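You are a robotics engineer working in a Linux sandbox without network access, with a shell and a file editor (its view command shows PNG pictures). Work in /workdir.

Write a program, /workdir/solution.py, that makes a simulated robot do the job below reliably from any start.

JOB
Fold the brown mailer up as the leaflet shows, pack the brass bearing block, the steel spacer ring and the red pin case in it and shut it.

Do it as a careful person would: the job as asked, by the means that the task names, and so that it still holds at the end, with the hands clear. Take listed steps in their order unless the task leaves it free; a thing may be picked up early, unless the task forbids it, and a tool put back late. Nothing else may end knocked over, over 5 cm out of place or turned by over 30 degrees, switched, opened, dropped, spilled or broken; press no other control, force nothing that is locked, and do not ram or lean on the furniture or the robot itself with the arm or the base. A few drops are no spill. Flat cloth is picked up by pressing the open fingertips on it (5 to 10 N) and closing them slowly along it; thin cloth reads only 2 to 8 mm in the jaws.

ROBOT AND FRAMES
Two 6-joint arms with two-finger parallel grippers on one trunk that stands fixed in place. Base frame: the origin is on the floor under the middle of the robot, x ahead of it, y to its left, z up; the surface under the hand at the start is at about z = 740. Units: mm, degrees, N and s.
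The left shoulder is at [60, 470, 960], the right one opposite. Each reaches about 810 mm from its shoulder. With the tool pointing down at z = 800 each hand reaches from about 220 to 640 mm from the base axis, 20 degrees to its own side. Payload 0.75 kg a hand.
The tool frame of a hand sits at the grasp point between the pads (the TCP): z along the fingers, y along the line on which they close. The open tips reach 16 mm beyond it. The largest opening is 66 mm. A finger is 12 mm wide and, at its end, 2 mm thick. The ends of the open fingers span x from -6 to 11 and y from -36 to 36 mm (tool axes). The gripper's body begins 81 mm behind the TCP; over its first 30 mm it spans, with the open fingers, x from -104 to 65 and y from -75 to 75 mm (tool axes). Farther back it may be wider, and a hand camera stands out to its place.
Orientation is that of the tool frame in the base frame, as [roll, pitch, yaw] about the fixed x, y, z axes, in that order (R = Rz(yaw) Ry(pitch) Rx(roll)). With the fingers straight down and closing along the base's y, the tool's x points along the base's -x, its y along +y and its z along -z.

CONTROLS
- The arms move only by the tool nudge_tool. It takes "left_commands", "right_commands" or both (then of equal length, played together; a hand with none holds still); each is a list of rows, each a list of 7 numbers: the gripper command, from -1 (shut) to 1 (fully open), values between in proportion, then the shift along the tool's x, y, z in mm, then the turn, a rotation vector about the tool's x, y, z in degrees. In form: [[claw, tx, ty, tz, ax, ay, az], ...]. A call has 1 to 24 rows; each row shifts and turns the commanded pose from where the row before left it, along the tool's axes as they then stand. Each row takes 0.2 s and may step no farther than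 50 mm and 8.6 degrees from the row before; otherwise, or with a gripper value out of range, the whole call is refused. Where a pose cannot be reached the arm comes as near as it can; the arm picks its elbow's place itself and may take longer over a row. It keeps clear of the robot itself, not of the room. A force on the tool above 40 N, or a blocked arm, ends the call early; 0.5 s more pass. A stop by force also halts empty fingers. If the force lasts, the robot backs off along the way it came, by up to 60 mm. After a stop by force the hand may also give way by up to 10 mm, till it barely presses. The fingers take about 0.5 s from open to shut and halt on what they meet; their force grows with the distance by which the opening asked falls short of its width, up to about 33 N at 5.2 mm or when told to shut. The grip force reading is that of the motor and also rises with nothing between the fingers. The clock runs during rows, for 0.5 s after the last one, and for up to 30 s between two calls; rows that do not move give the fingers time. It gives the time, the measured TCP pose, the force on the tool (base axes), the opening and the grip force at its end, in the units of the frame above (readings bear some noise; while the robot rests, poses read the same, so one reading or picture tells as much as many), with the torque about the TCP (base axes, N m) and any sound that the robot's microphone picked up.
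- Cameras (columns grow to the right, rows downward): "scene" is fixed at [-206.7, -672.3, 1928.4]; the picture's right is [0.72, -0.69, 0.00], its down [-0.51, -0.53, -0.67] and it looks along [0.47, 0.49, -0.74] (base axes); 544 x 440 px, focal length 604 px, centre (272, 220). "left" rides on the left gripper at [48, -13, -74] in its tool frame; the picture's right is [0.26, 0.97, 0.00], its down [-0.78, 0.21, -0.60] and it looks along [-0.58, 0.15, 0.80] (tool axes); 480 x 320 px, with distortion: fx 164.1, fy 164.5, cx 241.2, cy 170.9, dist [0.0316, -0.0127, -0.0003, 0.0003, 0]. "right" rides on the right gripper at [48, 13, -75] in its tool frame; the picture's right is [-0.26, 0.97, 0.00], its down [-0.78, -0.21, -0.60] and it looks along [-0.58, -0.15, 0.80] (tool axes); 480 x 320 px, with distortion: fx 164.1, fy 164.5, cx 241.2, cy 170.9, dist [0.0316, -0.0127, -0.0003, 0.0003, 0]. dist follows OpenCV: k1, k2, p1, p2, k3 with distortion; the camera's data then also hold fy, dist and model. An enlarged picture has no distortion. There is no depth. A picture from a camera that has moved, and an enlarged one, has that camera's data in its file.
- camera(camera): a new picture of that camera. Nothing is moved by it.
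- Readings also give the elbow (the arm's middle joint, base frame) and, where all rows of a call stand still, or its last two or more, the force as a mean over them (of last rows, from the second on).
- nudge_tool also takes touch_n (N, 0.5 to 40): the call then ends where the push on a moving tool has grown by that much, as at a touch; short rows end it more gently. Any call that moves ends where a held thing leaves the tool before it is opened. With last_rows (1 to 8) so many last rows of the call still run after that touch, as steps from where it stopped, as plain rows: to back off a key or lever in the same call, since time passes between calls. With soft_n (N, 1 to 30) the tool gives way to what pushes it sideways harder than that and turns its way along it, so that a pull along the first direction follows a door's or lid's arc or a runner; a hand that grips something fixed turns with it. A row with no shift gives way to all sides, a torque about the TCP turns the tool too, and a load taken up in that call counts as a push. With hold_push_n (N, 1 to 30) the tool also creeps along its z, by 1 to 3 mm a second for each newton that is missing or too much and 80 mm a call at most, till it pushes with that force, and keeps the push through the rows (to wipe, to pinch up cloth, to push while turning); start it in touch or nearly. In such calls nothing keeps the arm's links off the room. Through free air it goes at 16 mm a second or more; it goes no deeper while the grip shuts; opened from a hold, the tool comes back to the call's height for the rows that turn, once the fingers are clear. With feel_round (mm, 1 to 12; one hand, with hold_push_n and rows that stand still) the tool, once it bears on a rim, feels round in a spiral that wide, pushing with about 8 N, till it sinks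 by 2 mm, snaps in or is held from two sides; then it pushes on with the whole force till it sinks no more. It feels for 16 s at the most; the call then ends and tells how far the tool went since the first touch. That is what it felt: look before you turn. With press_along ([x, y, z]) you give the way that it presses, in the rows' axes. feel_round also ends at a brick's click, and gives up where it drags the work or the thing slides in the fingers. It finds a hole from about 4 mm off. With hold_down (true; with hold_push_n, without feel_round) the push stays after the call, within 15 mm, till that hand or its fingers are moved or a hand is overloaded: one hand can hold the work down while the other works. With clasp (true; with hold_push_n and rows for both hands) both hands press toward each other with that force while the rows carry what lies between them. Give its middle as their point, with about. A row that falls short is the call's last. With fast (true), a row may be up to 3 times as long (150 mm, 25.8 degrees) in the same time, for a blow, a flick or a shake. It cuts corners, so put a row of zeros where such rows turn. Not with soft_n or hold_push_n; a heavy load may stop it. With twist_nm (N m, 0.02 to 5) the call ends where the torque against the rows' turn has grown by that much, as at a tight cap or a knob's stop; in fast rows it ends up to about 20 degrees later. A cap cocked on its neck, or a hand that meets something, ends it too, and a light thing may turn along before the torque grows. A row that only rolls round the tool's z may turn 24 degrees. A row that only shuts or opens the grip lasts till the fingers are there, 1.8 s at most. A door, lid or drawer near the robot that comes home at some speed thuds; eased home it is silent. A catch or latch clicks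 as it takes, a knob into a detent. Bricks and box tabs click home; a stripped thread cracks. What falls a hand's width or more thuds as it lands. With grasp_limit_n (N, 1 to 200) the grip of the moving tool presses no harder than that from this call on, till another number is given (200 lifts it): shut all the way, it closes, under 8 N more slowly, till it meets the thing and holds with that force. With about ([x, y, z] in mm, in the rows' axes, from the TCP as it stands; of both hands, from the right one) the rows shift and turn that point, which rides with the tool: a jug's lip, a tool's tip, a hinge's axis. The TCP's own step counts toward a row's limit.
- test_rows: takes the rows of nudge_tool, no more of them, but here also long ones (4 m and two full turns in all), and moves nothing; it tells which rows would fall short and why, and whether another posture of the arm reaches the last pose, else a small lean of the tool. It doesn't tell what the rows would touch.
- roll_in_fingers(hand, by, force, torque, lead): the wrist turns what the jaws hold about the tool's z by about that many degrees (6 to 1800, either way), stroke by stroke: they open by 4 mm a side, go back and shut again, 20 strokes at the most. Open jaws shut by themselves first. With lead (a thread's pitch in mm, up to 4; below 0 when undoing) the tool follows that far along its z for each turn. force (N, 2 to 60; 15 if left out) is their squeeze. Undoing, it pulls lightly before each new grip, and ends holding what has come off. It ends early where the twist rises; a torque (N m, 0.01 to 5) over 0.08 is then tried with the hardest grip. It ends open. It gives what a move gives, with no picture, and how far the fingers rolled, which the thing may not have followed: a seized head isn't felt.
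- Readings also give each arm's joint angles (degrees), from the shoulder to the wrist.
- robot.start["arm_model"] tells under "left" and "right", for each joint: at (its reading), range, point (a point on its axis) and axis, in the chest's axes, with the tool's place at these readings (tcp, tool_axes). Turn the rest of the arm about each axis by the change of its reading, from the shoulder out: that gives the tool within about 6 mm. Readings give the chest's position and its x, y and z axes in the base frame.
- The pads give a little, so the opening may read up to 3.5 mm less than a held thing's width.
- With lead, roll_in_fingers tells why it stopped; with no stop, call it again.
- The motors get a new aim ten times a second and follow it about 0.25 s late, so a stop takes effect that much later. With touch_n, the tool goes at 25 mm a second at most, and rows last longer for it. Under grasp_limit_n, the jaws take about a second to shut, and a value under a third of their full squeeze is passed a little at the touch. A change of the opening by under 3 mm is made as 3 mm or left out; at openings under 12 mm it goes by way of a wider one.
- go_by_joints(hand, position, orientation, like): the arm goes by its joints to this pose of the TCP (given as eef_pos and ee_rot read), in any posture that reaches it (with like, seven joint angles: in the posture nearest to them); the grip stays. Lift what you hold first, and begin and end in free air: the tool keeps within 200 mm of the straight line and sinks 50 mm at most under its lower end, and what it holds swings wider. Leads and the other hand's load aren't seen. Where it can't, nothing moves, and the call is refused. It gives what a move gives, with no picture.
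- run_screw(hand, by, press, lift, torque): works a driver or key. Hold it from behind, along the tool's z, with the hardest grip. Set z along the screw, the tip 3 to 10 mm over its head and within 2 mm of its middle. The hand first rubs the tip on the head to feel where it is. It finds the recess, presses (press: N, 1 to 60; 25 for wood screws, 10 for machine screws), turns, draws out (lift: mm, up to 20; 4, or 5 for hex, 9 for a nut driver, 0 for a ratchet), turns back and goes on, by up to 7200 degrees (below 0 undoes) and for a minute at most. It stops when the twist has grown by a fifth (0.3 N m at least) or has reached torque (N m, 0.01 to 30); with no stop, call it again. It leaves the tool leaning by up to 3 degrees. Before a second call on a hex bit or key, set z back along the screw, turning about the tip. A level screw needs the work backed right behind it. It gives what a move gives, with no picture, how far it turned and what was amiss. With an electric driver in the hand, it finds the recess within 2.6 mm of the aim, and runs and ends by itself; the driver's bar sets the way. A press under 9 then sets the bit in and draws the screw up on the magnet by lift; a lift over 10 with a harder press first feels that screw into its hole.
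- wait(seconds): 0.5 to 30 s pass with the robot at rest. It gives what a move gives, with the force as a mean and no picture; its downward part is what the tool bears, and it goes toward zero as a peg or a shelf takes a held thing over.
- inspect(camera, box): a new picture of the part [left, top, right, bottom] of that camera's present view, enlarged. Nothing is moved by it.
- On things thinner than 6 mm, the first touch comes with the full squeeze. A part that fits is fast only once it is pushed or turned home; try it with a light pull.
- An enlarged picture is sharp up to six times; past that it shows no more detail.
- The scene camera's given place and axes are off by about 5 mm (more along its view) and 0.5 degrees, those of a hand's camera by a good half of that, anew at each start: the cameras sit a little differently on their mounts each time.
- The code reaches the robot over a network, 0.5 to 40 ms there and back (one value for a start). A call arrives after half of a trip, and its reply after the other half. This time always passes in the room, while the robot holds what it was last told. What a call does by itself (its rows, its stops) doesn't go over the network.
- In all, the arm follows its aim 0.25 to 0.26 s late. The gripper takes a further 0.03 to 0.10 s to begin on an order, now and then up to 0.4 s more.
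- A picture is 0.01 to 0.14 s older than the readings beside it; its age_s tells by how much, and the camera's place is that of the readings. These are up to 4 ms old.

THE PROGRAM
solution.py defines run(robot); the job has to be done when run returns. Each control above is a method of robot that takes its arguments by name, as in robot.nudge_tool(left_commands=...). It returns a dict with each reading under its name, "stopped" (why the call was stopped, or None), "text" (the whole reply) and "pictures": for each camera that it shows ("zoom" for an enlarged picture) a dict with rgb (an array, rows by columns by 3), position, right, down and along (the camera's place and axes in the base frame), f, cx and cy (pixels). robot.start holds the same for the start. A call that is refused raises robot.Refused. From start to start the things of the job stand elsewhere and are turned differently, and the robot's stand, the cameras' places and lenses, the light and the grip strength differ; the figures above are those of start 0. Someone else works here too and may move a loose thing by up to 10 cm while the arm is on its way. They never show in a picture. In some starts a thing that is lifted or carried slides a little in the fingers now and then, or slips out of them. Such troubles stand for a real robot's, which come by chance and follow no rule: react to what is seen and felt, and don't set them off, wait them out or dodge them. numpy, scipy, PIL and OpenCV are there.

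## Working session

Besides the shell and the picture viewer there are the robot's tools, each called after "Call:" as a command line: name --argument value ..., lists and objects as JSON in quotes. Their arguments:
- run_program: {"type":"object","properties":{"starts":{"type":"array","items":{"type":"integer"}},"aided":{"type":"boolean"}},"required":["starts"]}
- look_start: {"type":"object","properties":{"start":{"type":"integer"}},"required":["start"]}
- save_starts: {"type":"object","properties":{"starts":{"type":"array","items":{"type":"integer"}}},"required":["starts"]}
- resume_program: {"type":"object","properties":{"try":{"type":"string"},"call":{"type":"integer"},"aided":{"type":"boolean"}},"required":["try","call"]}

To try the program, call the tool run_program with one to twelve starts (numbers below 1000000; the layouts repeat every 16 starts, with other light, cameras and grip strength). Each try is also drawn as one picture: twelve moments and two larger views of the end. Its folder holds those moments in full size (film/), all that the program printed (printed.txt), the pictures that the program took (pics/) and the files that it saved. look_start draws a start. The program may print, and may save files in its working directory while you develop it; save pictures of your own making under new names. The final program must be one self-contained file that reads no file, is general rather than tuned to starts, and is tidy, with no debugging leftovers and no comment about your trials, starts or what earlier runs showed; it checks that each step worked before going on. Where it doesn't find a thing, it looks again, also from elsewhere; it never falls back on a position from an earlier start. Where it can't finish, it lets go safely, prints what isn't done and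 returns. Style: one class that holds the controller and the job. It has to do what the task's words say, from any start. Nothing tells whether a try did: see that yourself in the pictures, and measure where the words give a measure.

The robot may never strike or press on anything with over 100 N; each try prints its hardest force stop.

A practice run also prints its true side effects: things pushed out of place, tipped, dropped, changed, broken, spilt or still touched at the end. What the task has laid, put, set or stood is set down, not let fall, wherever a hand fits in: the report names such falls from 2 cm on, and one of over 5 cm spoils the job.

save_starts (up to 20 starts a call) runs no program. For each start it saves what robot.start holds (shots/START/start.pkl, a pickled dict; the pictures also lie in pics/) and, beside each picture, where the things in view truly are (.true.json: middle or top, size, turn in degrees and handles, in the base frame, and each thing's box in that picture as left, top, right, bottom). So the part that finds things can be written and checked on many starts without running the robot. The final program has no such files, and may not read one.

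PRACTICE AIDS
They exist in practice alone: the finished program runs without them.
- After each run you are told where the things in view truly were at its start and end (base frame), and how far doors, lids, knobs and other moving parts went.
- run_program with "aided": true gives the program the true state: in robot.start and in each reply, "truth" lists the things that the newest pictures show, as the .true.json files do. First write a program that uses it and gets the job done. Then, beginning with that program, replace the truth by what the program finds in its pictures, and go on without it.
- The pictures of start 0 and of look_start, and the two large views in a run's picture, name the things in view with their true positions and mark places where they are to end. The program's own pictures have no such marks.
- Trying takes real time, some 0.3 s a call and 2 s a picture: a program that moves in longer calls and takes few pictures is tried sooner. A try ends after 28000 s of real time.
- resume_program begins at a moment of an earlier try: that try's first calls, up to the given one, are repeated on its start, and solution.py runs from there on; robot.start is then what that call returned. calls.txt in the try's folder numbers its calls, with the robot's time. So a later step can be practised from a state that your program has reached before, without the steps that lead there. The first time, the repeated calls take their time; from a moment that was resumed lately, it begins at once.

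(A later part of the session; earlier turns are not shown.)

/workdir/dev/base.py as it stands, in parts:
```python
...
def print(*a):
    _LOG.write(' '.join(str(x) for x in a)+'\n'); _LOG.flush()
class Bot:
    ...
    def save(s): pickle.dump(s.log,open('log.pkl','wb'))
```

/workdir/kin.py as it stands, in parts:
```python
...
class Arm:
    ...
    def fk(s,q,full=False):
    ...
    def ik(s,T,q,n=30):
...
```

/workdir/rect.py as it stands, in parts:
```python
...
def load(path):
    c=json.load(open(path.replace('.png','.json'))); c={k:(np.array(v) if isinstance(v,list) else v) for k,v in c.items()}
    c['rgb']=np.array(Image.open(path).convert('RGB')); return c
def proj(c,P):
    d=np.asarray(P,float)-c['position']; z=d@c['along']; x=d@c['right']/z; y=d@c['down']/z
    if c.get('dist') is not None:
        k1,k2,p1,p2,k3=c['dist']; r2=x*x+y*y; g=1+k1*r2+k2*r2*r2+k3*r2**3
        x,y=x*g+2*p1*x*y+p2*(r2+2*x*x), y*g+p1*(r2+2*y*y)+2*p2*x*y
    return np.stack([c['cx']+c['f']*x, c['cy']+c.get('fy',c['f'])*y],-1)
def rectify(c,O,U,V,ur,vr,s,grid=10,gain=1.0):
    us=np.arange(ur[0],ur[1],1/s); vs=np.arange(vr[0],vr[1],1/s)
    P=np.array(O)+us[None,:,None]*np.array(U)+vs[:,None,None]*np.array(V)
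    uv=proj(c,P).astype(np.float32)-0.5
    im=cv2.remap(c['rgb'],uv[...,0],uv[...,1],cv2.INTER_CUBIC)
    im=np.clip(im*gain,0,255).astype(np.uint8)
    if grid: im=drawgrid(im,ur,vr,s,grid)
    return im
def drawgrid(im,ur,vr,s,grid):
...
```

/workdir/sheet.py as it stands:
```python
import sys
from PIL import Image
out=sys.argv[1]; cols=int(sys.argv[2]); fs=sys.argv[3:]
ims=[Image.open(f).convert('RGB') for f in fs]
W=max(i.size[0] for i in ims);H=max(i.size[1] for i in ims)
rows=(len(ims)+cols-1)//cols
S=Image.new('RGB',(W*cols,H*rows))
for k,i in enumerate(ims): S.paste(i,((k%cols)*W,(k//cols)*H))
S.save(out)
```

View /workdir/pics/a.png

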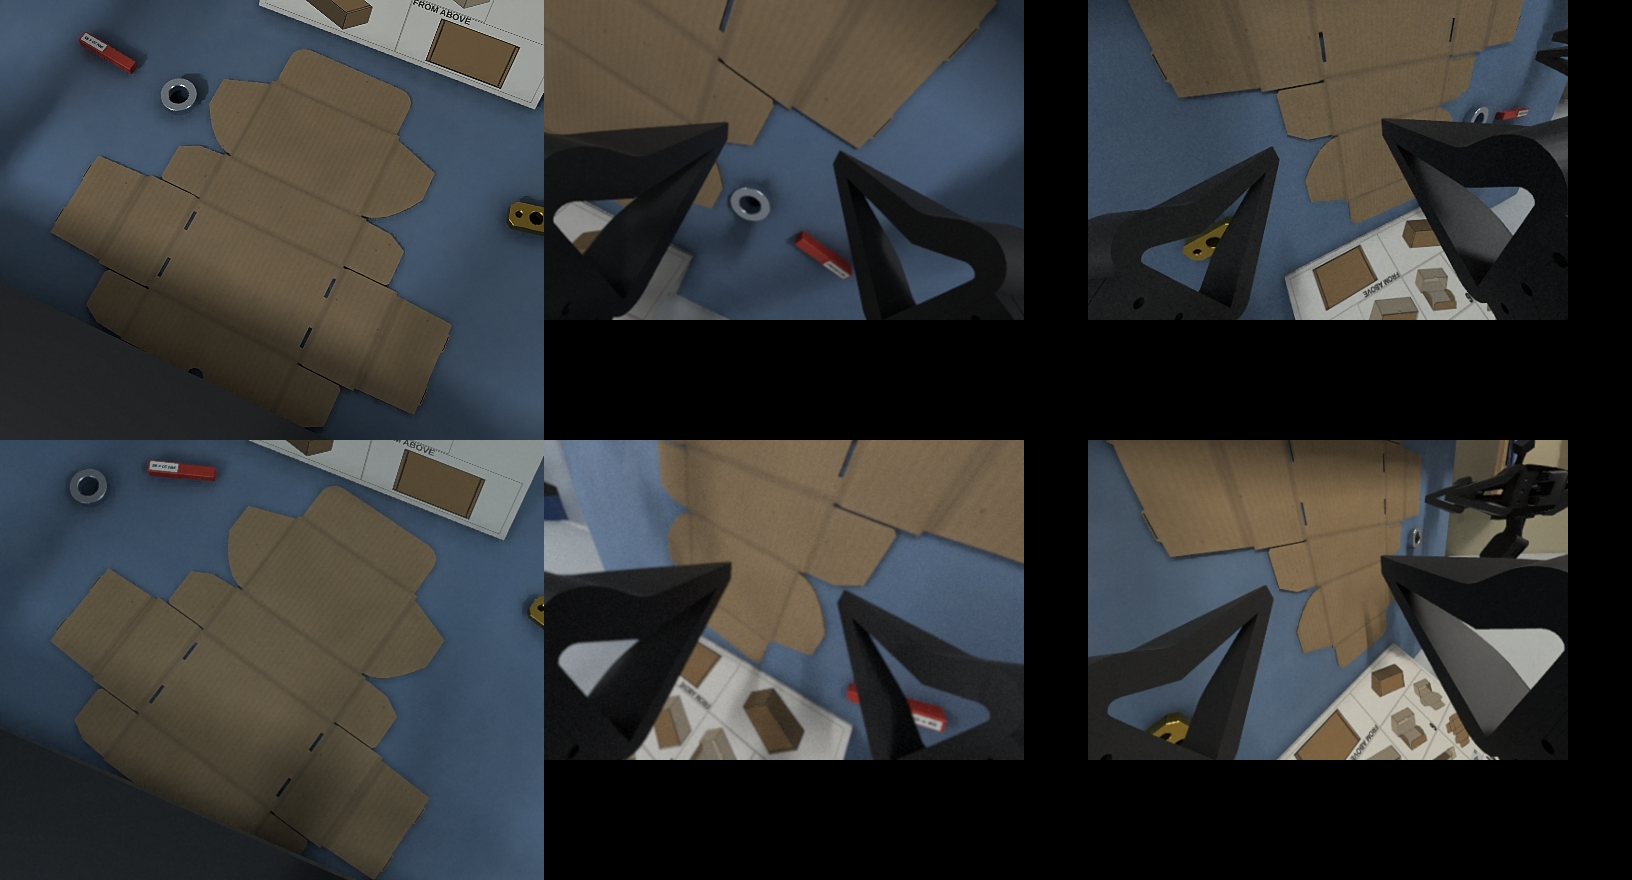

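```bash
cd /workdir && cat > an2.py <<'EOF'
import pickle,numpy as np,cv2,glob,sys
from rect import *
from kin import *
from scipy.optimize import least_squares
from scipy.ndimage import map_coordinates
np.set_printoptions(precision=1,suppress=True,linewidth=200)
HALF=[[(-139.8,15),(-139.8,104)],[(-137,106),(-135,142),(-122,167.3),(-73,167.3)],[(-68,170),(-68,181.3)],[(-64,190),(-61,259.3),(-48,259.3)],[(-22,259.3),(22,259.3)],[(48,259.3),(61,259.3),(64,190)],[(68,181.3),(68,170)],
 [(73,167.3),(122,167.3),(135,142),(136.5,115)],[(152,127),(168,144),(196,161),(240,161),(262,98.5)],[(270,92.5),(318,92.5)],[(336,74),(336,0)]]
def model(step=5):
    P=[];N=[]
    for line in HALF:
        for a,b in zip(line,line[1:]):
            a=np.array(a,float);b=np.array(b,float);L=np.linalg.norm(b-a);t=(b-a)/L;n=max(1,int(L/step))
            for k in range(n):
                p=a+(b-a)*(k+.5)/n
                for s in (1,-1): P.append([p[0],s*p[1],0]);N.append([-t[1],s*t[0],0])
    return np.array(P),np.array(N)
MP,MN=model()
def chroma(c):
    f=cv2.GaussianBlur(c['rgb'].astype(np.float32),(0,0),.6); return (f[...,0]-f[...,2])/(f[...,0]+f[...,2]+12)
def cam(c,x):
    R=Rot.from_rotvec(x[3:6],degrees=True).as_matrix(); return c|{'position':c['position']+x[:3],'right':R@c['right'],'down':R@c['down'],'along':R@c['along']}
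def measure(c,ch,P,N,w):
    uv=proj(c,P); T=np.cross(N,[0,0,1]); t=proj(c,P+T)-uv; t/=np.linalg.norm(t,axis=1)[:,None]; n=np.c_[t[:,1],-t[:,0]]; n*=np.sign(((proj(c,P+N)-uv)*n).sum(1))[:,None]
    s=np.arange(-w-4,w+4.01,.5); X=uv[:,None]+n[:,None]*s[None,:,None]
    v=map_coordinates(ch,[X[...,1]-.5,X[...,0]-.5],order=1,cval=np.nan)
    d=v[:,2:-10]; 
    g=v[:,6:-10]-v[:,10:-6]; ok=(v[:,:-16]>.12)&(v[:,16:]<-.1); g=np.where(ok&np.isfinite(g),g,0)
    k=g.argmax(1); i=np.arange(len(k)); good=(g[i,k]>.12)&(((P-c['position'])@c['along'])>30)&(k>0)&(k<g.shape[1]-1); k=np.clip(k,1,g.shape[1]-2)
    a,b,cc=g[i,k-1],g[i,k],g[i,k+1]; o=s[8:-8][k]+.25*(a-cc)/np.minimum(a-2*b+cc,-1e-6)*((a>0)&(cc>0))
    return good,uv+n*o[:,None],n
def world(box,c):
    a=np.radians(box[2]);R=np.array([[np.cos(a),-np.sin(a),0],[np.sin(a),np.cos(a),0],[0,0,1]]); P=MP@R.T+[box[0],box[1],740];N=MN@R.T
    P[:,2]+=np.where(((c['position']-P)*N).sum(1)>0,0.3,2.8); return P,N
def fitcam(c,box):
    ch=chroma(c);x=np.zeros(6);P,N=world(box,c)
    for w in (16,12,6,3,3):
        g,Q,n=measure(cam(c,x),ch,P,N,w)
        if g.sum()<30: return None
        r=least_squares(lambda x:np.r_[((proj(cam(c,x),P[g])-Q[g])*n[g]).sum(1),x[:3]/30,x[3:]/10],x,loss='soft_l1',f_scale=w/6); x=r.x
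    cov=np.linalg.inv(r.jac.T@r.jac)*.3**2
    return x,g.sum(),np.median(np.abs(r.fun[:-6])),cov
if __name__=='__main__':
  OUT={}
  for st in (14,21,43):
    L=pickle.load(open(f'runs/011_start{st}/log.pkl','rb'))
    tr={t['name']:t for t in L[4]['truth']}; m=tr['brown mailer']
    v=np.array(tr['brown mailer left inner wall']['handles'][0])-tr['brown mailer right inner wall']['handles'][0]
    box=[m['centre'][0],m['centre'][1],np.degrees(np.arctan2(v[1],v[0]))-90]; print(st,box)
    z=load(f'runs/011_start{st}/pics/004_zoom.png'); r=fitcam(z,box); print('zoom',r[:3])
    for h in ('left','right'):
        fs=sorted(glob.glob(f'runs/011_start{st}/pics/0[0-9][0-9]_{h}.png'))[1:]
        idx=[i for i in range(5,len(L)) if h+'_eef_pos' in L[i]]
        for f in fs:
            c=load(f); r=fitcam(c,box)
            # reading whose camera matches
            best=min(idx,key=lambda i:np.linalg.norm(np.array(L[i][h+'_eef_pos'])+Rot.from_euler('xyz',L[i][h+'_ee_rot'],degrees=True).apply([48,-13 if h=='left' else 13,-74.5])-c['position']))
            l=L[best]; R=Rot.from_euler('xyz',l[h+'_ee_rot'],degrees=True).as_matrix(); p=np.array(l[h+'_eef_pos'])
            if r is None: print(h,'none');continue
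            x=r[0]; Rd=Rot.from_rotvec(x[3:],degrees=True).as_matrix(); tip=p+R@[2.5,0,16]
            dt=c['position']+x[:3]+Rd@(tip-c['position'])-tip
            print(h[0],f[-13:-4][:4],'n',r[1],'res %.2f'%r[2],'tip err',dt,'tool',R.T@dt,'rot(tool)',R.T@x[3:],'sd',np.sqrt(np.diag(r[3]))[:4],'q',np.array(l[h+'_joint angles'])[J].round().astype(int))
            OUT.setdefault((st,h),[]).append(dict(c={k:v for k,v in c.items() if k!='rgb'},x=x,cov=r[3],R=R,p=p,q=np.array(l[h+'_joint angles'])[J],f=f,box=box,am=L[0]['arm_model'][h]))
  pickle.dump(OUT,open('an2.pkl','wb'))
EOF
python3 an2.py
```

```text
14 [320.0, -9.0, np.float64(-1.7047283190072733)]
zoom (array([-2.7, -1.8,  2.1,  0.4,  0.2, -0.2]), np.int64(262), np.float64(0.1226072961286285))
l /007 n 63 res 0.14 tip err [-1.8 -1.1 -3.6] tool [1.6 0.1 3.8] rot(tool) [0.1 0.1 0.2] sd [0.5 0.8 0.3 0.3] q [ 34  26 100  16  50  39]
l /012 n 135 res 0.13 tip err [ 0.5 -1.6 -3.6] tool [0.6 0.8 3.9] rot(tool) [-0.1 -0.2  0.1] sd [0.1 0.1 0.3 0. ] q [ 35  26 110  64  25 -38]
l /016 n 130 res 0.10 tip err [-0.2 -0.9 -4.5] tool [0.6 2.9 3.6] rot(tool) [-0.1 -0.1  0. ] sd [0.2 0.2 0.5 0.1] q [ 26   7 136  99  25 -35]
l /021 n 227 res 0.12 tip err [-0.4 -1.6 -3.8] tool [-0.   0.6  4.1] rot(tool) [-0.  -0.1  0.2] sd [0.1 0.1 0.2 0. ] q [ 31  10 120  42  50 -23]
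l /025 n 139 res 0.16 tip err [-0.6 -0.6 -4. ] tool [1.  0.4 3.9] rot(tool) [ 0.2 -0.2  0.1] sd [0.2 0.2 0.3 0. ] q [ 33  22 100  18  46  10]
l /029 n 160 res 0.12 tip err [-0.4 -0.8 -4.1] tool [1.2 1.4 3.7] rot(tool) [-0.1 -0.1  0.1] sd [0.1 0.2 0.4 0. ] q [ 14  20 118  55  45 -52]
l /034 n 178 res 0.11 tip err [ 0.3 -1.5 -5. ] tool [0.9 2.8 4.4] rot(tool) [-0.1 -0.1  0.1] sd [0.2 0.1 0.6 0.1] q [ 11   8 130  76  49 -53]
l /038 n 156 res 0.11 tip err [-0.1 -1.7 -4.1] tool [0.5 2.  3.9] rot(tool) [-0.2  0.   0.1] sd [0.2 0.1 0.2 0. ] q [ 34   8 138 105  27 -39]
l /043 n 144 res 0.13 tip err [-1.  -1.9 -3.6] tool [0.1 0.2 4.2] rot(tool) [ 0.  -0.1  0.2] sd [0.1 0.1 0.1 0. ] q [ 40  25 112  46  43   8]
l /047 n 134 res 0.10 tip err [-0.4 -0.9 -5. ] tool [0.1 0.4 5.1] rot(tool) [ 0.2 -0.1  0.1] sd [0.2 0.2 0.3 0. ] q [ 32   5 119  18  53  13]
l /052 n 212 res 0.12 tip err [-0.9 -1.6 -4.5] tool [0.5 1.6 4.6] rot(tool) [-0.  -0.1  0.2] sd [0.1 0.1 0.2 0. ] q [ 15  17 121  51  58 -42]
l /056 n 90 res 0.13 tip err [-1.3 -0.4 -3.3] tool [1.3 0.8 3.3] rot(tool) [0.2 0.  0.2] sd [0.2 0.2 0.2 0. ] q [ 36  25 102  16  43  39]
r 008_ n 155 res 0.13 tip err [-0.8 -0.3  0. ] tool [ 0.8 -0.2 -0.1] rot(tool) [ 0.5  0.3 -3.2] sd [0.2 0.2 0.2 0. ] q [29 23 96 28 58 12]
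r 013_ n 148 res 0.10 tip err [-0.7  0.8 -0.9] tool [0.5 0.2 1.3] rot(tool) [ 0.4  0.5 -3.3] sd [0.1 0.2 0.4 0. ] q [ 23  20 111  40  54  -6]
r 017_ n 142 res 0.18 tip err [-1.3  2.3 -0.3] tool [1.4 1.9 1.2] rot(tool) [-0.2  0.4 -3.4] sd [0.2 0.1 0.3 0. ] q [ 28  19 113  51  28 -16]
r 022_ n 137 res 0.15 tip err [-0.  -0.4  0.8] tool [-0.1 -0.2 -0.8] rot(tool) [ 0.5  0.2 -3.3] sd [0.2 0.2 0.1 0. ] q [ 43  20 103  12  44  54]
r 026_ n 135 res 0.12 tip err [-0.2 -0.2  0.6] tool [ 0.2 -0.  -0.6] rot(tool) [ 0.5  0.2 -3.1] sd [0.1 0.3 0.2 0. ] q [41 30 84 15 62 23]
r 030_ n 134 res 0.21 tip err [-0.  -1.1  1. ] tool [-0.1 -1.  -1.2] rot(tool) [ 0.3 -0.  -3.3] sd [0.2 0.4 0.1 0.1] q [46 29 86  3 58 50]
r 035_ n 139 res 0.12 tip err [ 0.3  0.6 -0.1] tool [-0.5  0.4  0.3] rot(tool) [ 0.2  0.3 -3.3] sd [0.2 0.3 0.4 0.1] q [ 36  10 117  16  40   8]
r 039_ n 137 res 0.13 tip err [-1.4  2.3  1.7] tool [ 1.3  2.8 -0.7] rot(tool) [-0.2  0.8 -3.3] sd [0.1 0.4 0.3 0.1] q [ 47  16 122  45   8  11]
r 044_ n 135 res 0.15 tip err [-1.4  1.3 -0.5] tool [1.3 0.6 1.4] rot(tool) [ 0.1  0.6 -3.4] sd [0.1 0.2 0.3 0. ] q [ 27  30 104  53  48  -8]
r 048_ n 177 res 0.14 tip err [0.8 3.9 1.2] tool [-0.9  3.6  1.8] rot(tool) [-0.9  0.3 -3.3] sd [0.3 0.2 0.6 0.1] q [ 27  -2 147 106  22 -75]
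r 053_ n 173 res 0.12 tip err [-1.9  1.9  0.9] tool [0.8 2.5 1.1] rot(tool) [ 0.2  0.7 -3.2] sd [0.1 0.2 0.2 0. ] q [ 30  26 107  55  58 -34]
r 057_ n 178 res 0.15 tip err [-1.5  1.1  0.1] tool [1.2 1.  1. ] rot(tool) [ 0.3  0.7 -3.3] sd [0.1 0.1 0.1 0. ] q [ 28  26 111  53  56 -20]
21 [300.0, 20.0, np.float64(-12.824398102235136)]
zoom (array([ -3.6,  -7.4, -11. ,  -0.1,  -0.1,  -0.2]), np.int64(257), np.float64(0.10222921581790825))
l /007 n 135 res 0.18 tip err [ 0.5 -0.6 -6.6] tool [-0.7  1.7  6.3] rot(tool) [-1.3 -0.3  1.1] sd [0.3 0.2 0.2 0. ] q [ 29   7 118  25  48  19]
l /012 n 134 res 0.22 tip err [-2.6 -2.1 -8.3] tool [1.7 2.6 8.4] rot(tool) [-1.5  0.   0.8] sd [0.2 0.2 0.3 0.1] q [29 34 86 40 58 -2]
l /016 n 117 res 0.35 tip err [-7.2 -4.  -2.5] tool [7.5 1.9 3.8] rot(tool) [-2.   1.   0.6] sd [0.3 0.4 0.3 0.1] q [ 35  27 125 107  36 -41]
l /020 n 94 res 0.18 tip err [-1.9 -2.8 -5.2] tool [2.9 1.4 5.3] rot(tool) [-0.9  0.2  1.4] sd [0.3 0.3 0.4 0. ] q [ 34  18 126  77  19 -16]
l /025 n 88 res 0.08 tip err [-0.5 -1.9 -5.5] tool [0.8 0.9 5.7] rot(tool) [-1.  -0.3  1.3] sd [0.2 0.2 0.1 0. ] q [ 28  16 120  37  32  18]
l /029 n 140 res 0.14 tip err [-5.5 -3.9 -8.4] tool [2.7 5.1 9.1] rot(tool) [-1.6  1.   0.2] sd [0.2 0.1 0.4 0. ] q [  5  35 105  58  70 -27]
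l /034 n 139 res 0.13 tip err [-2.3 -1.8 -7.2] tool [1.2 1.7 7.5] rot(tool) [-1.7  0.3  0.6] sd [0.1 0.2 0.3 0. ] q [31 28 96 38 58 -8]
l /038 n 142 res 0.14 tip err [-1.4 -3.5 -4.2] tool [3.2 0.7 4.7] rot(tool) [-0.8  0.4  1.8] sd [0.2 0.1 0.3 0. ] q [ 44   4 140 112   9 -40]
l /043 n 67 res 0.17 tip err [ 3.5  0.7 -7.2] tool [-2.9  1.8  7.3] rot(tool) [-0.3  0.3  0.8] sd [1.1 0.9 0.4 0.2] q [ 27  17 104   9  49  29]
l /047 n 136 res 0.16 tip err [-3.3 -2.7 -8. ] tool [2.8 1.7 8.5] rot(tool) [-1.3  0.7  0.8] sd [0.2 0.1 0.4 0. ] q [ 15  27 105  44  55 -30]
l /052 n 128 res 0.17 tip err [ 1.3 -1.2 -6.1] tool [-0.5  0.8  6.3] rot(tool) [-1.1 -0.3  1.2] sd [0.3 0.2 0.3 0. ] q [ 29   1 124  18  43  11]
l /056 n 160 res 0.16 tip err [-5.9 -2.3 -6. ] tool [5.  2.  6.9] rot(tool) [-1.1  1.6  0.5] sd [0.1 0.1 0.2 0. ] q [ 10  23 127  63  59 -55]
r 008_ n 152 res 0.14 tip err [-9.9 -1.  -7. ] tool [ 9.4 -4.6  6.2] rot(tool) [ 3.  -0.5 -8.4] sd [0.2 0.1 0.3 0. ] q [ 29  22 108  40  47   1]
r 013_ n 111 res 0.16 tip err [-12.8   1.   -5.8] tool [11.3 -7.5  3.7] rot(tool) [ 3.1 -0.  -8.3] sd [0.4 0.2 0.5 0.1] q [ 15  15 118  54  43   0]
r 017_ n 197 res 0.12 tip err [-9.  -4.3 -7.2] tool [10.  -4.1  5.9] rot(tool) [ 3.3  1.3 -8. ] sd [0.1 0.1 0.2 0. ] q [ 26  14 120  43  53 -27]
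r 021_ n 136 res 0.11 tip err [-17.7   5.   -7.3] tool [19.5 -0.6  3.3] rot(tool) [ 1.3  2.  -8.9] sd [0.1 0.1 0.4 0. ] q [ 36  18 130 116  27 -70]
r 026_ n 137 res 0.12 tip err [-6.2  2.6 -1.9] tool [6.4 2.3 1.6] rot(tool) [ 1.4 -1.6 -9. ] sd [0.2 0.2 0.4 0. ] q [ 46  12 117  11  32  36]
r 030_ n 177 res 0.14 tip err [-12.   -2.4 -10.5] tool [10.3 -8.4  9.2] rot(tool) [ 4.1  1.1 -6.6] sd [0.3 0.1 0.2 0. ] q [ 10  28  95  45  74 -18]
r 035_ n 157 res 0.13 tip err [-8.1 -1.1 -4.6] tool [ 8.2 -4.   2.4] rot(tool) [ 2.6 -0.5 -8.6] sd [0.3 0.2 0.6 0. ] q [ 22  -6 134  37  40   4]
r 039_ n 140 res 0.14 tip err [-11.8   1.9  -6.8] tool [12.7 -2.3  4.9] rot(tool) [ 2.1 -0.2 -8.9] sd [0.2 0.2 0.4 0. ] q [ 33  16 113  50  32  -4]
r 044_ n 175 res 0.14 tip err [-11.4  -1.7  -9.4] tool [ 9.3 -8.   8.5] rot(tool) [ 3.9  0.2 -7.4] sd [0.2 0.1 0.2 0. ] q [21 26 99 47 63 -5]
r 048_ n 142 res 0.14 tip err [-7.4  1.7 -2.9] tool [7.6 0.9 2.8] rot(tool) [ 2.  -1.1 -8.8] sd [0.1 0.2 0.3 0. ] q [ 43  18 110  24  36  23]
r 053_ n 192 res 0.14 tip err [-14.6  -1.8 -12.3] tool [15.8 -5.5  9.2] rot(tool) [ 2.9  2.8 -7. ] sd [0.2 0.2 0.3 0. ] q [ 13  25 107  59  68 -47]
r 057_ n 89 res 0.15 tip err [-7.2 -1.1 -3.5] tool [ 7.1 -2.4  2.9] rot(tool) [ 2.5 -0.7 -8.8] sd [0.2 0.2 0.3 0. ] q [ 24  15 120  26  40   8]
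43 [305.0, 45.0, np.float64(-1.8147047743907478)]
zoom (array([-8.7, -4.8,  7.7,  0.5, -0.2, -0.2]), np.int64(251), np.float64(0.21119141899729776))
l /007 n 91 res 0.39 tip err [  4.8 -11.6   8.7] tool [ -3.9 -13.9  -4.9] rot(tool) [-4.9 -0.1  1.6] sd [0.2 0.6 0.1 0.1] q [39 25 96 20 52 30]
l /012 n 131 res 0.12 tip err [ -3.7  -2.5 -13.7] tool [ 1.3  8.5 11.6] rot(tool) [-2.5 -0.8  3.1] sd [0.3 0.4 0.5 0.1] q [ 30  22 114  68  47 -15]
l /016 n 144 res 0.15 tip err [ 4.3 -1.9 -8.7] tool [-5.1  1.1  8.5] rot(tool) [-1.8 -2.1  3. ] sd [0.2 0.2 0.2 0. ] q [ 35   8 117  19  53  14]
l /021 n 128 res 0.11 tip err [ 3.6 -3.8 -7.5] tool [-4.5 -0.9  7.9] rot(tool) [-2.3 -2.1  2.6] sd [0.2 0.2 0.3 0.1] q [34 25 92 12 60  9]
l /025 n 140 res 0.11 tip err [ 3.3 -3.3 -7.8] tool [-3.7 -0.3  8.3] rot(tool) [-1.5 -2.1  3. ] sd [0.1 0.4 0.2 0.1] q [ 38  15 109  22  48  20]
l /029 n 139 res 0.09 tip err [ -6.2  -3.5 -12.9] tool [ 6.   8.9 10.1] rot(tool) [-2.4  0.3  3.2] sd [0.4 0.4 0.5 0.1] q [ 27  20 126  91  42 -42]
l /034 n 107 res 0.13 tip err [ 4.2 -2.7 -7.2] tool [-5.  -1.   7.1] rot(tool) [-2.  -2.4  2.8] sd [0.2 0.2 0.3 0. ] q [ 31  22 102   7  57  13]
l /039 n 115 res 0.10 tip err [ 3.2 -3.7 -5.6] tool [-2.7 -0.6  6.9] rot(tool) [-2.2 -1.2  3.3] sd [0.2 0.2 0.5 0.1] q [ 22  13 113  23  41 -17]
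l /043 n 128 res 0.17 tip err [ 4.4 -0.7 -7.5] tool [-4.5 -0.3  7.5] rot(tool) [-0.4 -2.6  3.1] sd [0.3 0.2 0.2 0. ] q [ 38   9 113  10  52  44]
l /047 n 132 res 0.11 tip err [ -0.1  -3.5 -10.7] tool [-0.5  3.6 10.6] rot(tool) [-2.4 -1.4  2.8] sd [0.2 0.5 0.4 0.1] q [31 31 90 44 53  0]
l /052 n 119 res 0.09 tip err [ 3.  -2.4 -7.9] tool [-2.7  1.1  8.3] rot(tool) [-0.5 -1.9  3.6] sd [0.4 0.7 0.4 0.1] q [ 44  17 112  31  34  26]
l /056 n 162 res 0.09 tip err [ -5.5  -4.  -12. ] tool [ 5.5  6.5 10.8] rot(tool) [-2.7  0.2  3. ] sd [0.5 0.4 0.4 0.1] q [ 30  14 127  81  45 -39]
r 008_ n 92 res 0.10 tip err [ 5.1  2.9 -1.3] tool [-5.7  0.8  1.7] rot(tool) [-2.4  1.3 -2.4] sd [0.3 0.2 0.3 0.1] q [ 32  24 100   8  52   8]
r 013_ n 184 res 0.14 tip err [9.7 4.9 7.1] tool [-9.4  8.2 -3.8] rot(tool) [-3.2  0.5 -2.9] sd [0.2 0.2 0.3 0. ] q [ 26  21 106  51  57 -10]
r 017_ n 77 res 0.29 tip err [10.5 13.7 11.4] tool [-2.7 20.4 -1. ] rot(tool) [ 3.9 -2.7 -1.8] sd [0.4 0.2 0.5 0.1] q [ 28  19 126  67  36  -6]
r 022_ n 199 res 0.09 tip err [16.9  4.7  9.8] tool [-19.4   4.9  -1.5] rot(tool) [-2.5 -2.1 -2.7] sd [0.2 0.2 0.5 0. ] q [  9  12 136  77  51 -70]
r 026_ n 136 res 0.15 tip err [7.4 2.  0.6] tool [-5.7  5.  -0.9] rot(tool) [-1.8  2.4 -2.8] sd [0.3 0.2 0.2 0. ] q [ 32  13 111  32  55  37]
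r 030_ n 91 res 0.34 tip err [ 5.4  4.6 -4.1] tool [-4.6  3.6  5.8] rot(tool) [-2.8  0.7 -2.7] sd [0.3 0.2 0.3 0.1] q [ 19  19 104  31  51  15]
r 035_ n 54 res 0.07 tip err [ 9.1  2.2 -0.4] tool [-7.6  5.3  0.8] rot(tool) [-2.   2.2 -2.2] sd [1.1 0.9 0.4 0.3] q [ 26  16 120  33  41  24]
r 040_ n 115 res 0.12 tip err [11.   2.4  6.1] tool [-12.6   2.   -0.3] rot(tool) [-2.1 -0.1 -1.5] sd [0.3 0.3 0.5 0. ] q [ 22  14 124  63  24 -44]
r 044_ n 144 res 0.16 tip err [ 9.2 -1.  -0.9] tool [-8.9 -1.2  2.4] rot(tool) [-0.9  1.6 -1.6] sd [0.2 0.3 0.4 0.1] q [ 46  11 121  17  24  35]
r 048_ n 50 res 0.29 tip err [-8.2 23.4 18. ] tool [18.3 24.4 -2.4] rot(tool) [  6.3 -10.8  -4.6] sd [1.7 0.9 0.3 0.3] q [ 22  17 120  43  49  10]
r 053_ n 152 res 0.17 tip err [7.5 4.7 2.5] tool [-8.4  3.7 -0.4] rot(tool) [-2.9  0.5 -2.5] sd [0.2 0.1 0.3 0. ] q [ 28  22 103  34  49  -6]
r 057_ n 88 res 0.63 tip err [ 2.5 21.7  5.7] tool [ 6.9 16.3 13.9] rot(tool) [ 0.7 -8.5 -7.2] sd [0.7 0.4 0.8 0.1] q [ 16  27 115  82  47 -20]
```

```bash
cd /workdir && cat > an3.py <<'EOF'
import pickle,numpy as np,sys
from kin import *
from an2 import *
np.set_printoptions(precision=2,suppress=True,linewidth=200)
OUT=pickle.load(open('an2.pkl','rb'))
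def grav(a,q):
    T,Jm,As,Ps=a.fk(q,True)
    com=T[:3,3]-T[:3,2]*110; fore=(Ps[2]+Ps[4])/2; up=(Ps[1]+Ps[2])/2
    g=np.array([0,0,-9.81e-3]); tq=np.zeros(6)
    for j in range(6):
        for m,p,last in ((.9,com,5),(.8,fore,2),(.8,up,1)):
            if j<=last: tq[j]+=As[j]@np.cross(p-Ps[j],m*g)
    return tq
def predict(a,d,p,mode):
    q=np.radians(d['q']); T0=a.fk(q); tq=grav(a,q)
    dq=p[:6].copy()
    if 'c' in mode: dq+=p[12:18]*tq/[1,4,3,.5,.5,.1]
    if 's' in mode: dq+=p[18:24]*np.tanh(tq/[1,1,1,.1,.1,.02])
    T1=a.fk(q+np.radians(dq)); D=T1@np.linalg.inv(T0)
    c=d['c']; pos=D[:3,:3]@c['position']+D[:3,3]+T1[:3,:3]@p[6:9]
    R=Rot.from_rotvec(T1[:3,:3]@p[9:12],degrees=True).as_matrix()@D[:3,:3]
    return np.r_[pos-c['position'],Rot.from_matrix(R).as_rotvec(degrees=True)]
def tiperr(d,x):
    tip=d['p']+d['R']@[2.5,0,16]; c=d['c']; return c['position']+x[:3]+Rot.from_rotvec(x[3:],degrees=True).apply(tip-c['position'])-tip
for mode in ('','c','cs'):
  print('MODE',mode)
  for (st,h),D in OUT.items():
    a=Arm(D[0]['am']); W=[np.linalg.cholesky(np.linalg.inv(d['cov']+np.diag([.3,.3,.3,.1,.1,.1])**2)).T for d in D]
    pri=np.array([1,1,1,4,4,6,3,3,3,.4,.4,.4]+[1]*6+[.5]*6)
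    f=lambda p:np.r_[np.concatenate([w@(predict(a,d,p,mode)-d['x']) for d,w in zip(D,W)]),p/pri]
    r=least_squares(f,np.zeros(24),loss='cauchy',f_scale=2); r=least_squares(f,r.x,loss='cauchy',f_scale=2); p=r.x
    e=np.array([np.linalg.norm(tiperr(d,predict(a,d,p,mode))-tiperr(d,d['x'])) for d in D]); er=np.array([np.linalg.norm((predict(a,d,p,mode)-d['x'])[3:]) for d in D])
    print(st,h[0],'dq',p[:6],'cam',p[6:12],'c',p[12:18] if 'c' in mode else '','s',p[18:] if 's' in mode else '','\n     tip',e.round(1),'rot',er.round(1))
EOF
python3 an3.py
```

```text
MODE 
14 l dq [ 0.11  0.01  0.07  0.21 -0.3  -0.24] cam [ 0.69  1.39  3.34 -0.03  0.08 -0.02] c  s  
     tip [0.4 0.7 0.6 0.5 0.4 0.8 1.2 0.5 1.  1.3 0.6 0.8] rot [0.1 0.1 0.1 0.1 0.1 0.  0.1 0.1 0.1 0.1 0.1 0. ]
14 r dq [ 0.32 -0.24 -0.14 -0.53  0.55 -2.5 ] cam [-1.63 -0.92  1.3   0.04  0.1  -0.01] c  s  
     tip [0.5 0.9 1.2 0.6 0.1 0.3 0.5 1.1 0.8 0.7 0.6 0.2] rot [0.1 0.1 0.1 0.2 0.1 0.2 0.1 0.2 0.2 0.1 0.1 0. ]
21 l dq [ 0.6   0.22  0.09 -1.72 -0.36  0.58] cam [-1.   -1.26  3.66 -0.04 -0.11  0.01] c  s  
     tip [0.2 0.7 4.2 0.5 0.5 1.2 0.4 1.  3.1 1.  0.6 0.3] rot [0.1 0.2 0.8 0.1 0.  0.3 0.2 0.3 1.3 0.2 0.1 0.1]
21 r dq [ 1.48  0.01  0.08 -3.66 -0.8  -4.56] cam [ 5.64  0.52  1.1   0.36 -0.31 -0.01] c  s  
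     tip [0.7 2.4 1.4 0.4 0.8 1.4 1.2 1.  1.  1.2 1.1 0.5] rot [0.2 0.1 0.1 0.1 0.1 0.1 0.1 0.2 0.1 0.2 0.1 0.2]
43 l dq [ 1.17 -0.27  0.43 -2.58 -1.82 -0.29] cam [-1.23 -0.04  7.04 -0.22 -0.33  0.  ] c  s  
     tip [18.5  1.9  0.7  0.4  0.6  1.1  0.7  1.4  1.5  1.6  2.5  0.9] rot [4.6 0.4 0.1 0.2 0.2 0.6 0.1 0.2 0.2 0.1 0.3 0.3]
43 r dq [-1.19  0.21 -0.55  2.51  1.66 -4.8 ] cam [-7.16  0.84  2.84 -0.64  0.23 -0.03] c  s  
     tip [ 0.6  1.3 13.7  1.1  0.2  7.5  1.   1.3  0.5 31.1  0.9 26.5] rot [ 0.3  0.2  7.6  0.2  0.4  1.   0.4  0.2  0.3 15.4  0.3 10.5]
MODE c
14 l dq [ 0.07  0.36  0.04  0.4  -0.22 -0.33] cam [ 0.64  1.17  3.3  -0.06 -0.01 -0.01] c [-0.   -0.2   0.03  0.29 -0.04  0.01] s  
     tip [0.3 0.5 0.5 0.7 0.5 0.7 0.9 0.5 0.9 1.  0.5 0.7] rot [0.1 0.  0.1 0.1 0.1 0.1 0.1 0.1 0.  0.2 0.  0. ]
14 r dq [ 0.3  -0.15 -0.1  -0.49  0.61 -2.49] cam [-1.87 -0.66  1.38 -0.01  0.04 -0.01] c [-0.   -0.06 -0.    0.2   0.1  -0.01] s  
     tip [0.4 0.8 1.2 0.7 0.1 0.4 0.5 1.2 0.7 0.6 0.7 0.2] rot [0.  0.  0.2 0.2 0.1 0.2 0.1 0.2 0.2 0.1 0.1 0. ]
21 l dq [ 0.59  0.14 -0.03 -1.78 -0.42  0.57] cam [-0.78 -1.22  3.67 -0.06 -0.04  0.01] c [ 0.    0.05  0.12 -0.16 -0.06  0.01] s  
     tip [0.3 0.4 4.  0.4 0.5 1.3 0.6 0.9 3.  1.  0.6 0.1] rot [0.1 0.2 0.9 0.1 0.  0.2 0.2 0.2 1.3 0.2 0.1 0.1]
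21 r dq [ 1.46 -0.49  0.13 -3.58 -0.79 -4.6 ] cam [ 5.5   0.67  1.34  0.35 -0.33 -0.01] c [ 0.    0.31 -0.    0.13  0.06  0.02] s  
     tip [0.3 2.4 1.3 0.3 0.9 0.6 0.7 0.9 0.4 1.6 0.7 0.5] rot [0.3 0.2 0.2 0.1 0.1 0.1 0.2 0.2 0.1 0.2 0.1 0.2]
43 l dq [ 1.15 -0.27  0.36 -2.28 -1.72 -0.4 ] cam [-1.4   0.1   7.14 -0.27 -0.47  0.  ] c [ 0.    0.01  0.06  0.45 -0.07 -0.  ] s  
     tip [18.7  1.7  0.7  0.4  0.6  1.3  0.6  1.5  1.4  1.1  2.2  0.9] rot [4.6 0.4 0.1 0.3 0.2 0.4 0.2 0.2 0.2 0.1 0.3 0.2]
43 r dq [-1.16  0.94 -1.27  2.37  1.57 -4.76] cam [-7.26  0.87  2.55 -0.67  0.28 -0.03] c [-0.   -0.5   0.74 -0.28 -0.08  0.01] s  
     tip [ 1.2  0.9 13.4  0.3  0.1  7.6  0.8  1.3  0.4 31.2  1.4 26.7] rot [ 0.2  0.3  7.6  0.2  0.5  1.   0.5  0.2  0.3 15.4  0.3 10.5]
MODE cs
14 l dq [ 0.07  0.3   0.08  0.29 -0.22 -0.32] cam [ 0.62  1.07  3.28 -0.04 -0.   -0.01] c [ 0.   -0.21 -0.02  0.29 -0.21  0.  ] s [-0.    0.07  0.01 -0.1   0.12  0.  ] 
     tip [0.4 0.5 0.5 0.6 0.5 0.7 1.  0.4 0.8 1.  0.5 0.7] rot [0.1 0.  0.1 0.1 0.1 0.1 0.1 0.1 0.1 0.2 0.  0. ]
14 r dq [ 0.3  -0.13 -0.07 -0.47  0.6  -2.49] cam [-1.85 -0.67  1.38 -0.01  0.04 -0.01] c [-0.   -0.06 -0.03  0.17  0.02 -0.01] s [ 0.   -0.03 -0.02  0.03  0.04 -0.01] 
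     tip [0.4 0.7 1.2 0.7 0.1 0.3 0.5 1.2 0.7 0.6 0.7 0.2] rot [0.  0.  0.2 0.2 0.1 0.2 0.1 0.2 0.2 0.1 0.1 0. ]
21 l dq [ 0.59  0.11 -0.   -1.94 -0.43  0.57] cam [-0.8  -1.22  3.66 -0.05 -0.04  0.01] c [ 0.    0.05  0.12 -0.09 -0.07  0.01] s [ 0.    0.03 -0.03 -0.21  0.01  0.01] 
     tip [0.3 0.5 4.  0.4 0.5 1.3 0.5 0.9 2.9 1.  0.6 0.1] rot [0.1 0.2 0.9 0.1 0.  0.2 0.2 0.2 1.3 0.2 0.1 0.1]
21 r dq [ 1.44 -0.44  0.12 -3.54 -0.83 -4.64] cam [ 5.61  0.62  1.41  0.39 -0.28 -0.01] c [-0.    0.34 -0.02  0.1  -0.17  0.02] s [-0.   -0.11  0.04 -0.    0.12  0.02] 
     tip [0.2 2.4 1.3 0.2 0.9 0.6 0.6 0.8 0.3 1.7 0.7 0.5] rot [0.2 0.2 0.2 0.1 0.1 0.1 0.2 0.3 0.1 0.1 0.1 0.2]
43 l dq [ 1.15 -0.2   0.29 -2.32 -1.7  -0.4 ] cam [-1.4   0.1   7.12 -0.27 -0.48  0.  ] c [ 0.   -0.    0.06  0.5   0.01 -0.  ] s [ 0.   -0.05  0.06 -0.06 -0.05 -0.  ] 
     tip [18.6  1.7  0.7  0.4  0.6  1.3  0.5  1.6  1.4  1.   2.2  0.9] rot [4.6 0.4 0.1 0.3 0.2 0.4 0.2 0.3 0.2 0.1 0.3 0.2]
43 r dq [-1.19  0.65 -1.09  1.94  1.56 -4.85] cam [-7.21  1.2   2.59 -0.69  0.22 -0.03] c [-0.   -0.39  0.78  0.18  0.32  0.01] s [-0.    0.15 -0.2  -0.72 -0.29  0.01] 
     tip [ 0.8  0.7 13.1  0.3  0.3  7.5  0.8  1.3  0.4 30.8  1.2 27. ] rot [ 0.1  0.2  7.7  0.3  0.4  0.9  0.5  0.2  0.4 15.5  0.3 10.4]
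```

```bash
cd /workdir && cat > an4.py <<'EOF'
import pickle,numpy as np,sys
src=open('an3.py').read().split("for mode in")[0]; exec(src)
ims=[]
for (st,h),D in OUT.items():
    a=Arm(D[0]['am']); W=[np.linalg.cholesky(np.linalg.inv(d['cov']+np.diag([.3,.3,.3,.1,.1,.1])**2)).T for d in D]
    pri=np.array([1,1,1,4,4,6,3,3,3,.4,.4,.4]+[1]*6+[.5]*6)
    f=lambda p:np.r_[np.concatenate([w@(predict(a,d,p,'')-d['x']) for d,w in zip(D,W)]),p/pri]
    r=least_squares(f,np.zeros(24),loss='cauchy',f_scale=2); r=least_squares(f,r.x,loss='cauchy',f_scale=2); p=r.x
    d=D[1]; c=d['c']; R=d['R']
    ct={**c,'position':R.T@(c['position']-d['p']),'right':R.T@c['right'],'down':R.T@c['down'],'along':R.T@c['along']}
    print(st,h,ct['position'],ct['along'],c['f'],c['cx'],c['cy'])
    c2=cam(ct,p[6:12])
    im=np.max([load(d['f'])['rgb'] for d in D],0); row=[]
    for s in (-1,1):
        P=np.array([[x,s*y,16] for x in (-2.5,7.5) for y in (33,35)])
        u0=proj(ct,P);u1=proj(c2,P); cx,cy=np.round(u0.mean(0)).astype(int)
        z=cv2.resize(im[cy-18:cy+18,cx-18:cx+18],None,fx=7,fy=7,interpolation=cv2.INTER_CUBIC)
        for u,col in ((u0,(255,0,0)),(u1,(0,255,0))):
            for v in u: cv2.circle(z,tuple(np.round((v-[cx-18,cy-18])*7).astype(int)),3,col,-1)
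        row.append(z)
    ims.append(np.vstack(row))
cv2.imwrite('pics/a.png',np.hstack(ims)[...,::-1])
EOF
python3 an4.py
```

```text
14 left [ 48.04 -12.14 -74.84] [-0.58  0.15  0.8 ] 164.1 241.2 170.9
14 right [ 47.15  12.86 -73.72] [-0.58 -0.15  0.8 ] 164.1 241.2 170.9
21 left [ 47.29 -13.28 -74.58] [-0.58  0.15  0.8 ] 164.1 241.2 170.9
21 right [ 46.7   12.   -74.04] [-0.58 -0.15  0.8 ] 164.1 241.2 170.9
43 left [ 49.   -13.   -74.65] [-0.58  0.15  0.8 ] 164.1 241.2 170.9
43 right [ 49.51  11.89 -73.6 ] [-0.58 -0.15  0.8 ] 164.1 241.2 170.9
```

View /workdir/pics/a.png

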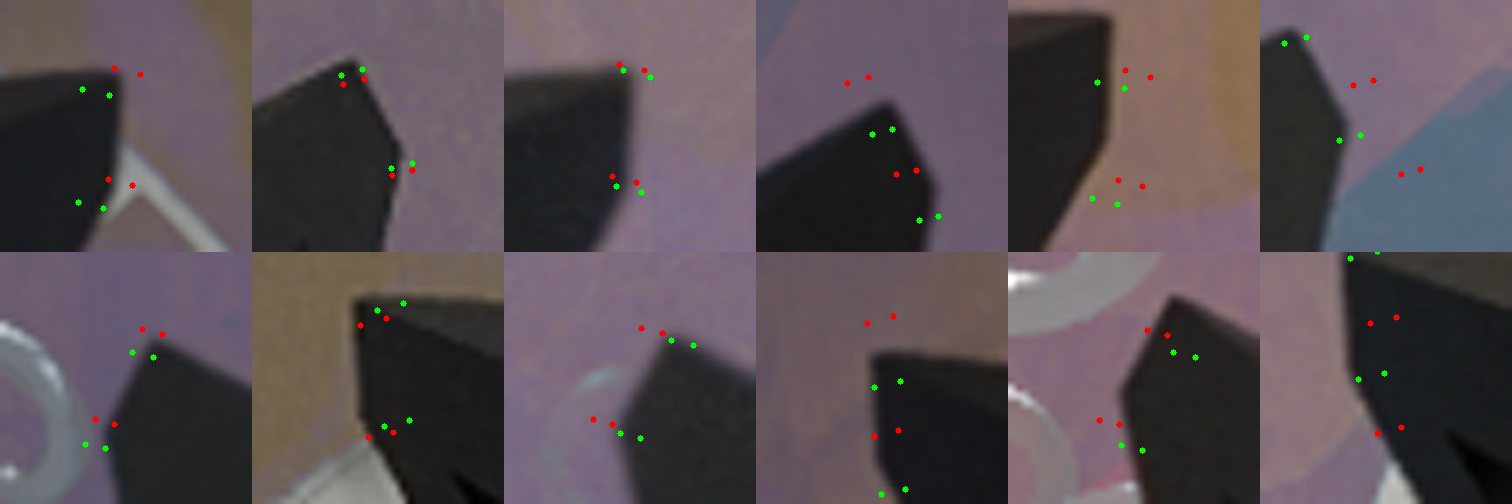

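```bash
cd /workdir && cat > an5.py <<'EOF'
import pickle,numpy as np
from kin import *
from scipy.optimize import least_squares
np.set_printoptions(precision=2,suppress=True,linewidth=200)
def lerp(A,B,t):
    T=np.eye(4); T[:3,:3]=A[:3,:3]@Rot.from_rotvec(Rot.from_matrix(A[:3,:3].T@B[:3,:3]).as_rotvec()*t).as_matrix(); T[:3,3]=A[:3,3]+(B[:3,3]-A[:3,3])*t; return T
def feats(a,q):
    T,Jm,As,Ps=a.fk(q,True); g=np.array([0,0,-.01]); F=np.zeros((6,4))
    for j in range(6):
        m=lambda v:As[j]@np.cross(v,g)
        F[j]=[m(T[:3,3]-T[:3,2]*110-Ps[j]),m(T[:3,0]*20),m((Ps[2]+Ps[4])/2-Ps[j])*(j<3),m((Ps[1]+Ps[2])/2-Ps[j])*(j<2)]
    return F
S=[]
for st in (14,21,43):
    L=pickle.load(open(f'runs/011_start{st}/log.pkl','rb')); am=L[0]['arm_model']
    for h in ('left','right'):
        a=Arm(am[h]); pl=None; seq=[]
        for l in L[3:]:
            if h+'_eef_pos' not in l: continue
            q=np.radians(np.array(l[h+'_joint angles'])[J])
            if pl is not None:
                qq=q0; path=[]
                for t in np.linspace(.1,1,10): qq,e=a.ik(lerp(pl,l['cmd'][h],t),qq); path.append(qq)
                if e<1: seq.append((np.degrees(q0),np.degrees(path),np.degrees(q),np.array([feats(a,x) for x in path]),a.fk(q,True)[1],l[h+'_contact_force']))
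            pl=l['cmd'][h]; q0=q
        S.append(seq)
def pred(p,j,d):
    x=d[0][j]
    for qc,F in zip(d[1][:,j],d[3][:,j]):
        s=F@p[:4]; f=p[4]+p[5]*abs(s); x=np.clip(x,qc+s-f,qc+s+f)
    return x
A=[d for s in S for d in s]; E=np.zeros((len(A),6))
for j in range(6):
    r=least_squares(lambda p:np.r_[[pred(p,j,d)-d[2][j] for d in A],p*.05],[0,0,0,0,.3,0],loss='soft_l1',f_scale=.2); E[:,j]=r.fun[:len(A)]
    print(j,r.x,'res',np.std(E[:,j]).round(3),'median',np.median(np.abs(E[:,j])).round(3), 'per arm f',[round(least_squares(lambda k:[pred(r.x*[1,1,1,1,k[0],k[0]],j,d)-d[2][j] for d in s],[1.]).x[0],2) for s in S])
X=np.array([d[4][:3]@np.radians(e) for d,e in zip(A,E)]); print('tip res',X.std(0),np.percentile(np.linalg.norm(X,axis=1),[50,90,99]))
EOF
python3 an5.py
```

```text
0 [0.   0.   0.   0.   0.29 0.  ] res 0.161 median 0.102 per arm f [np.float64(1.11), np.float64(1.01), np.float64(0.86), np.float64(0.98), np.float64(0.97), np.float64(1.02)]
1 [ 0.22 -0.02 -0.16  0.58  0.38  0.35] res 0.16 median 0.1 per arm f [np.float64(1.04), np.float64(0.91), np.float64(0.93), np.float64(0.95), np.float64(1.05), np.float64(1.08)]
2 [ 0.15 -0.34  0.08  0.    0.18  0.65] res 0.211 median 0.123 per arm f [np.float64(0.88), np.float64(0.84), np.float64(1.07), np.float64(0.95), np.float64(1.24), np.float64(0.96)]
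3 [ 0.58 -0.06  0.    0.    0.25  0.16] res 0.388 median 0.176 per arm f [np.float64(1.09), np.float64(0.57), np.float64(1.62), np.float64(1.2), np.float64(1.28), np.float64(0.92)]
4 [ 0.39  0.23 -0.    0.    0.22 -0.39] res 0.231 median 0.156 per arm f [np.float64(0.63), np.float64(0.86), np.float64(1.23), np.float64(1.1), np.float64(1.34), np.float64(0.86)]
5 [ 0.32  0.32  0.   -0.    0.32  1.95] res 0.361 median 0.183 per arm f [np.float64(1.02), np.float64(1.23), np.float64(0.98), np.float64(1.1), np.float64(1.02), np.float64(0.98)]
tip res [0.97 0.93 0.97] [1.4  2.46 3.57]
```

```bash
cd /workdir && cat > an6.py <<'EOF'
import pickle,numpy as np,cv2
from rect import *
from scipy.spatial.transform import Rotation as Rot
np.set_printoptions(precision=1,suppress=True,linewidth=200)
# rectify the finger tips onto the tool plane z=16 with the given camera, mirror right->left
rows=[];acc={}
for st in range(16):
    S=pickle.load(open(f'shots/{st}/start.pkl','rb'))
    for h,m in (('left',1),('right',-1)):
        c=load(f'shots/{st}/pics/000_{h}.png'); R=Rot.from_euler('xyz',S[h+'_ee_rot'],degrees=True).as_matrix(); p=np.array(S[h+'_eef_pos'])
        for s in (1,-1):
            im=rectify(c,p+R@[0,0,16],R[:,1]*m*s,R[:,0],(20,50),(-16,20),6,grid=0)
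            acc.setdefault(s,[]).append(im)
out=[]
for s in acc:
    A=np.array(acc[s]).astype(np.float32); g=A.max(-1)
    med=np.median(A,0); 
    out.append(np.hstack([drawgrid(np.clip(med*2,0,255).astype(np.uint8),(20,50),(-16,20),6,5)]+[np.clip(a*2,0,255).astype(np.uint8) for a in A[:8]]))
cv2.imwrite('pics/a.png',np.vstack(out)[...,::-1])
EOF
python3 an6.py; python3 sheet.py pics/b.png 4 shots/{0,1,2,3,4,5,6,7,8,9,10,11,12,13,14,15}/pics/000_scene.png; python3 -c "
from PIL import Image
im=Image.open('/workdir/pics/b.png'); print(im.size); im.resize((1400,int(1400*im.size[1]/im.size[0]))).save('/workdir/pics/b.png')"
```

```text
(2176, 1760)
```

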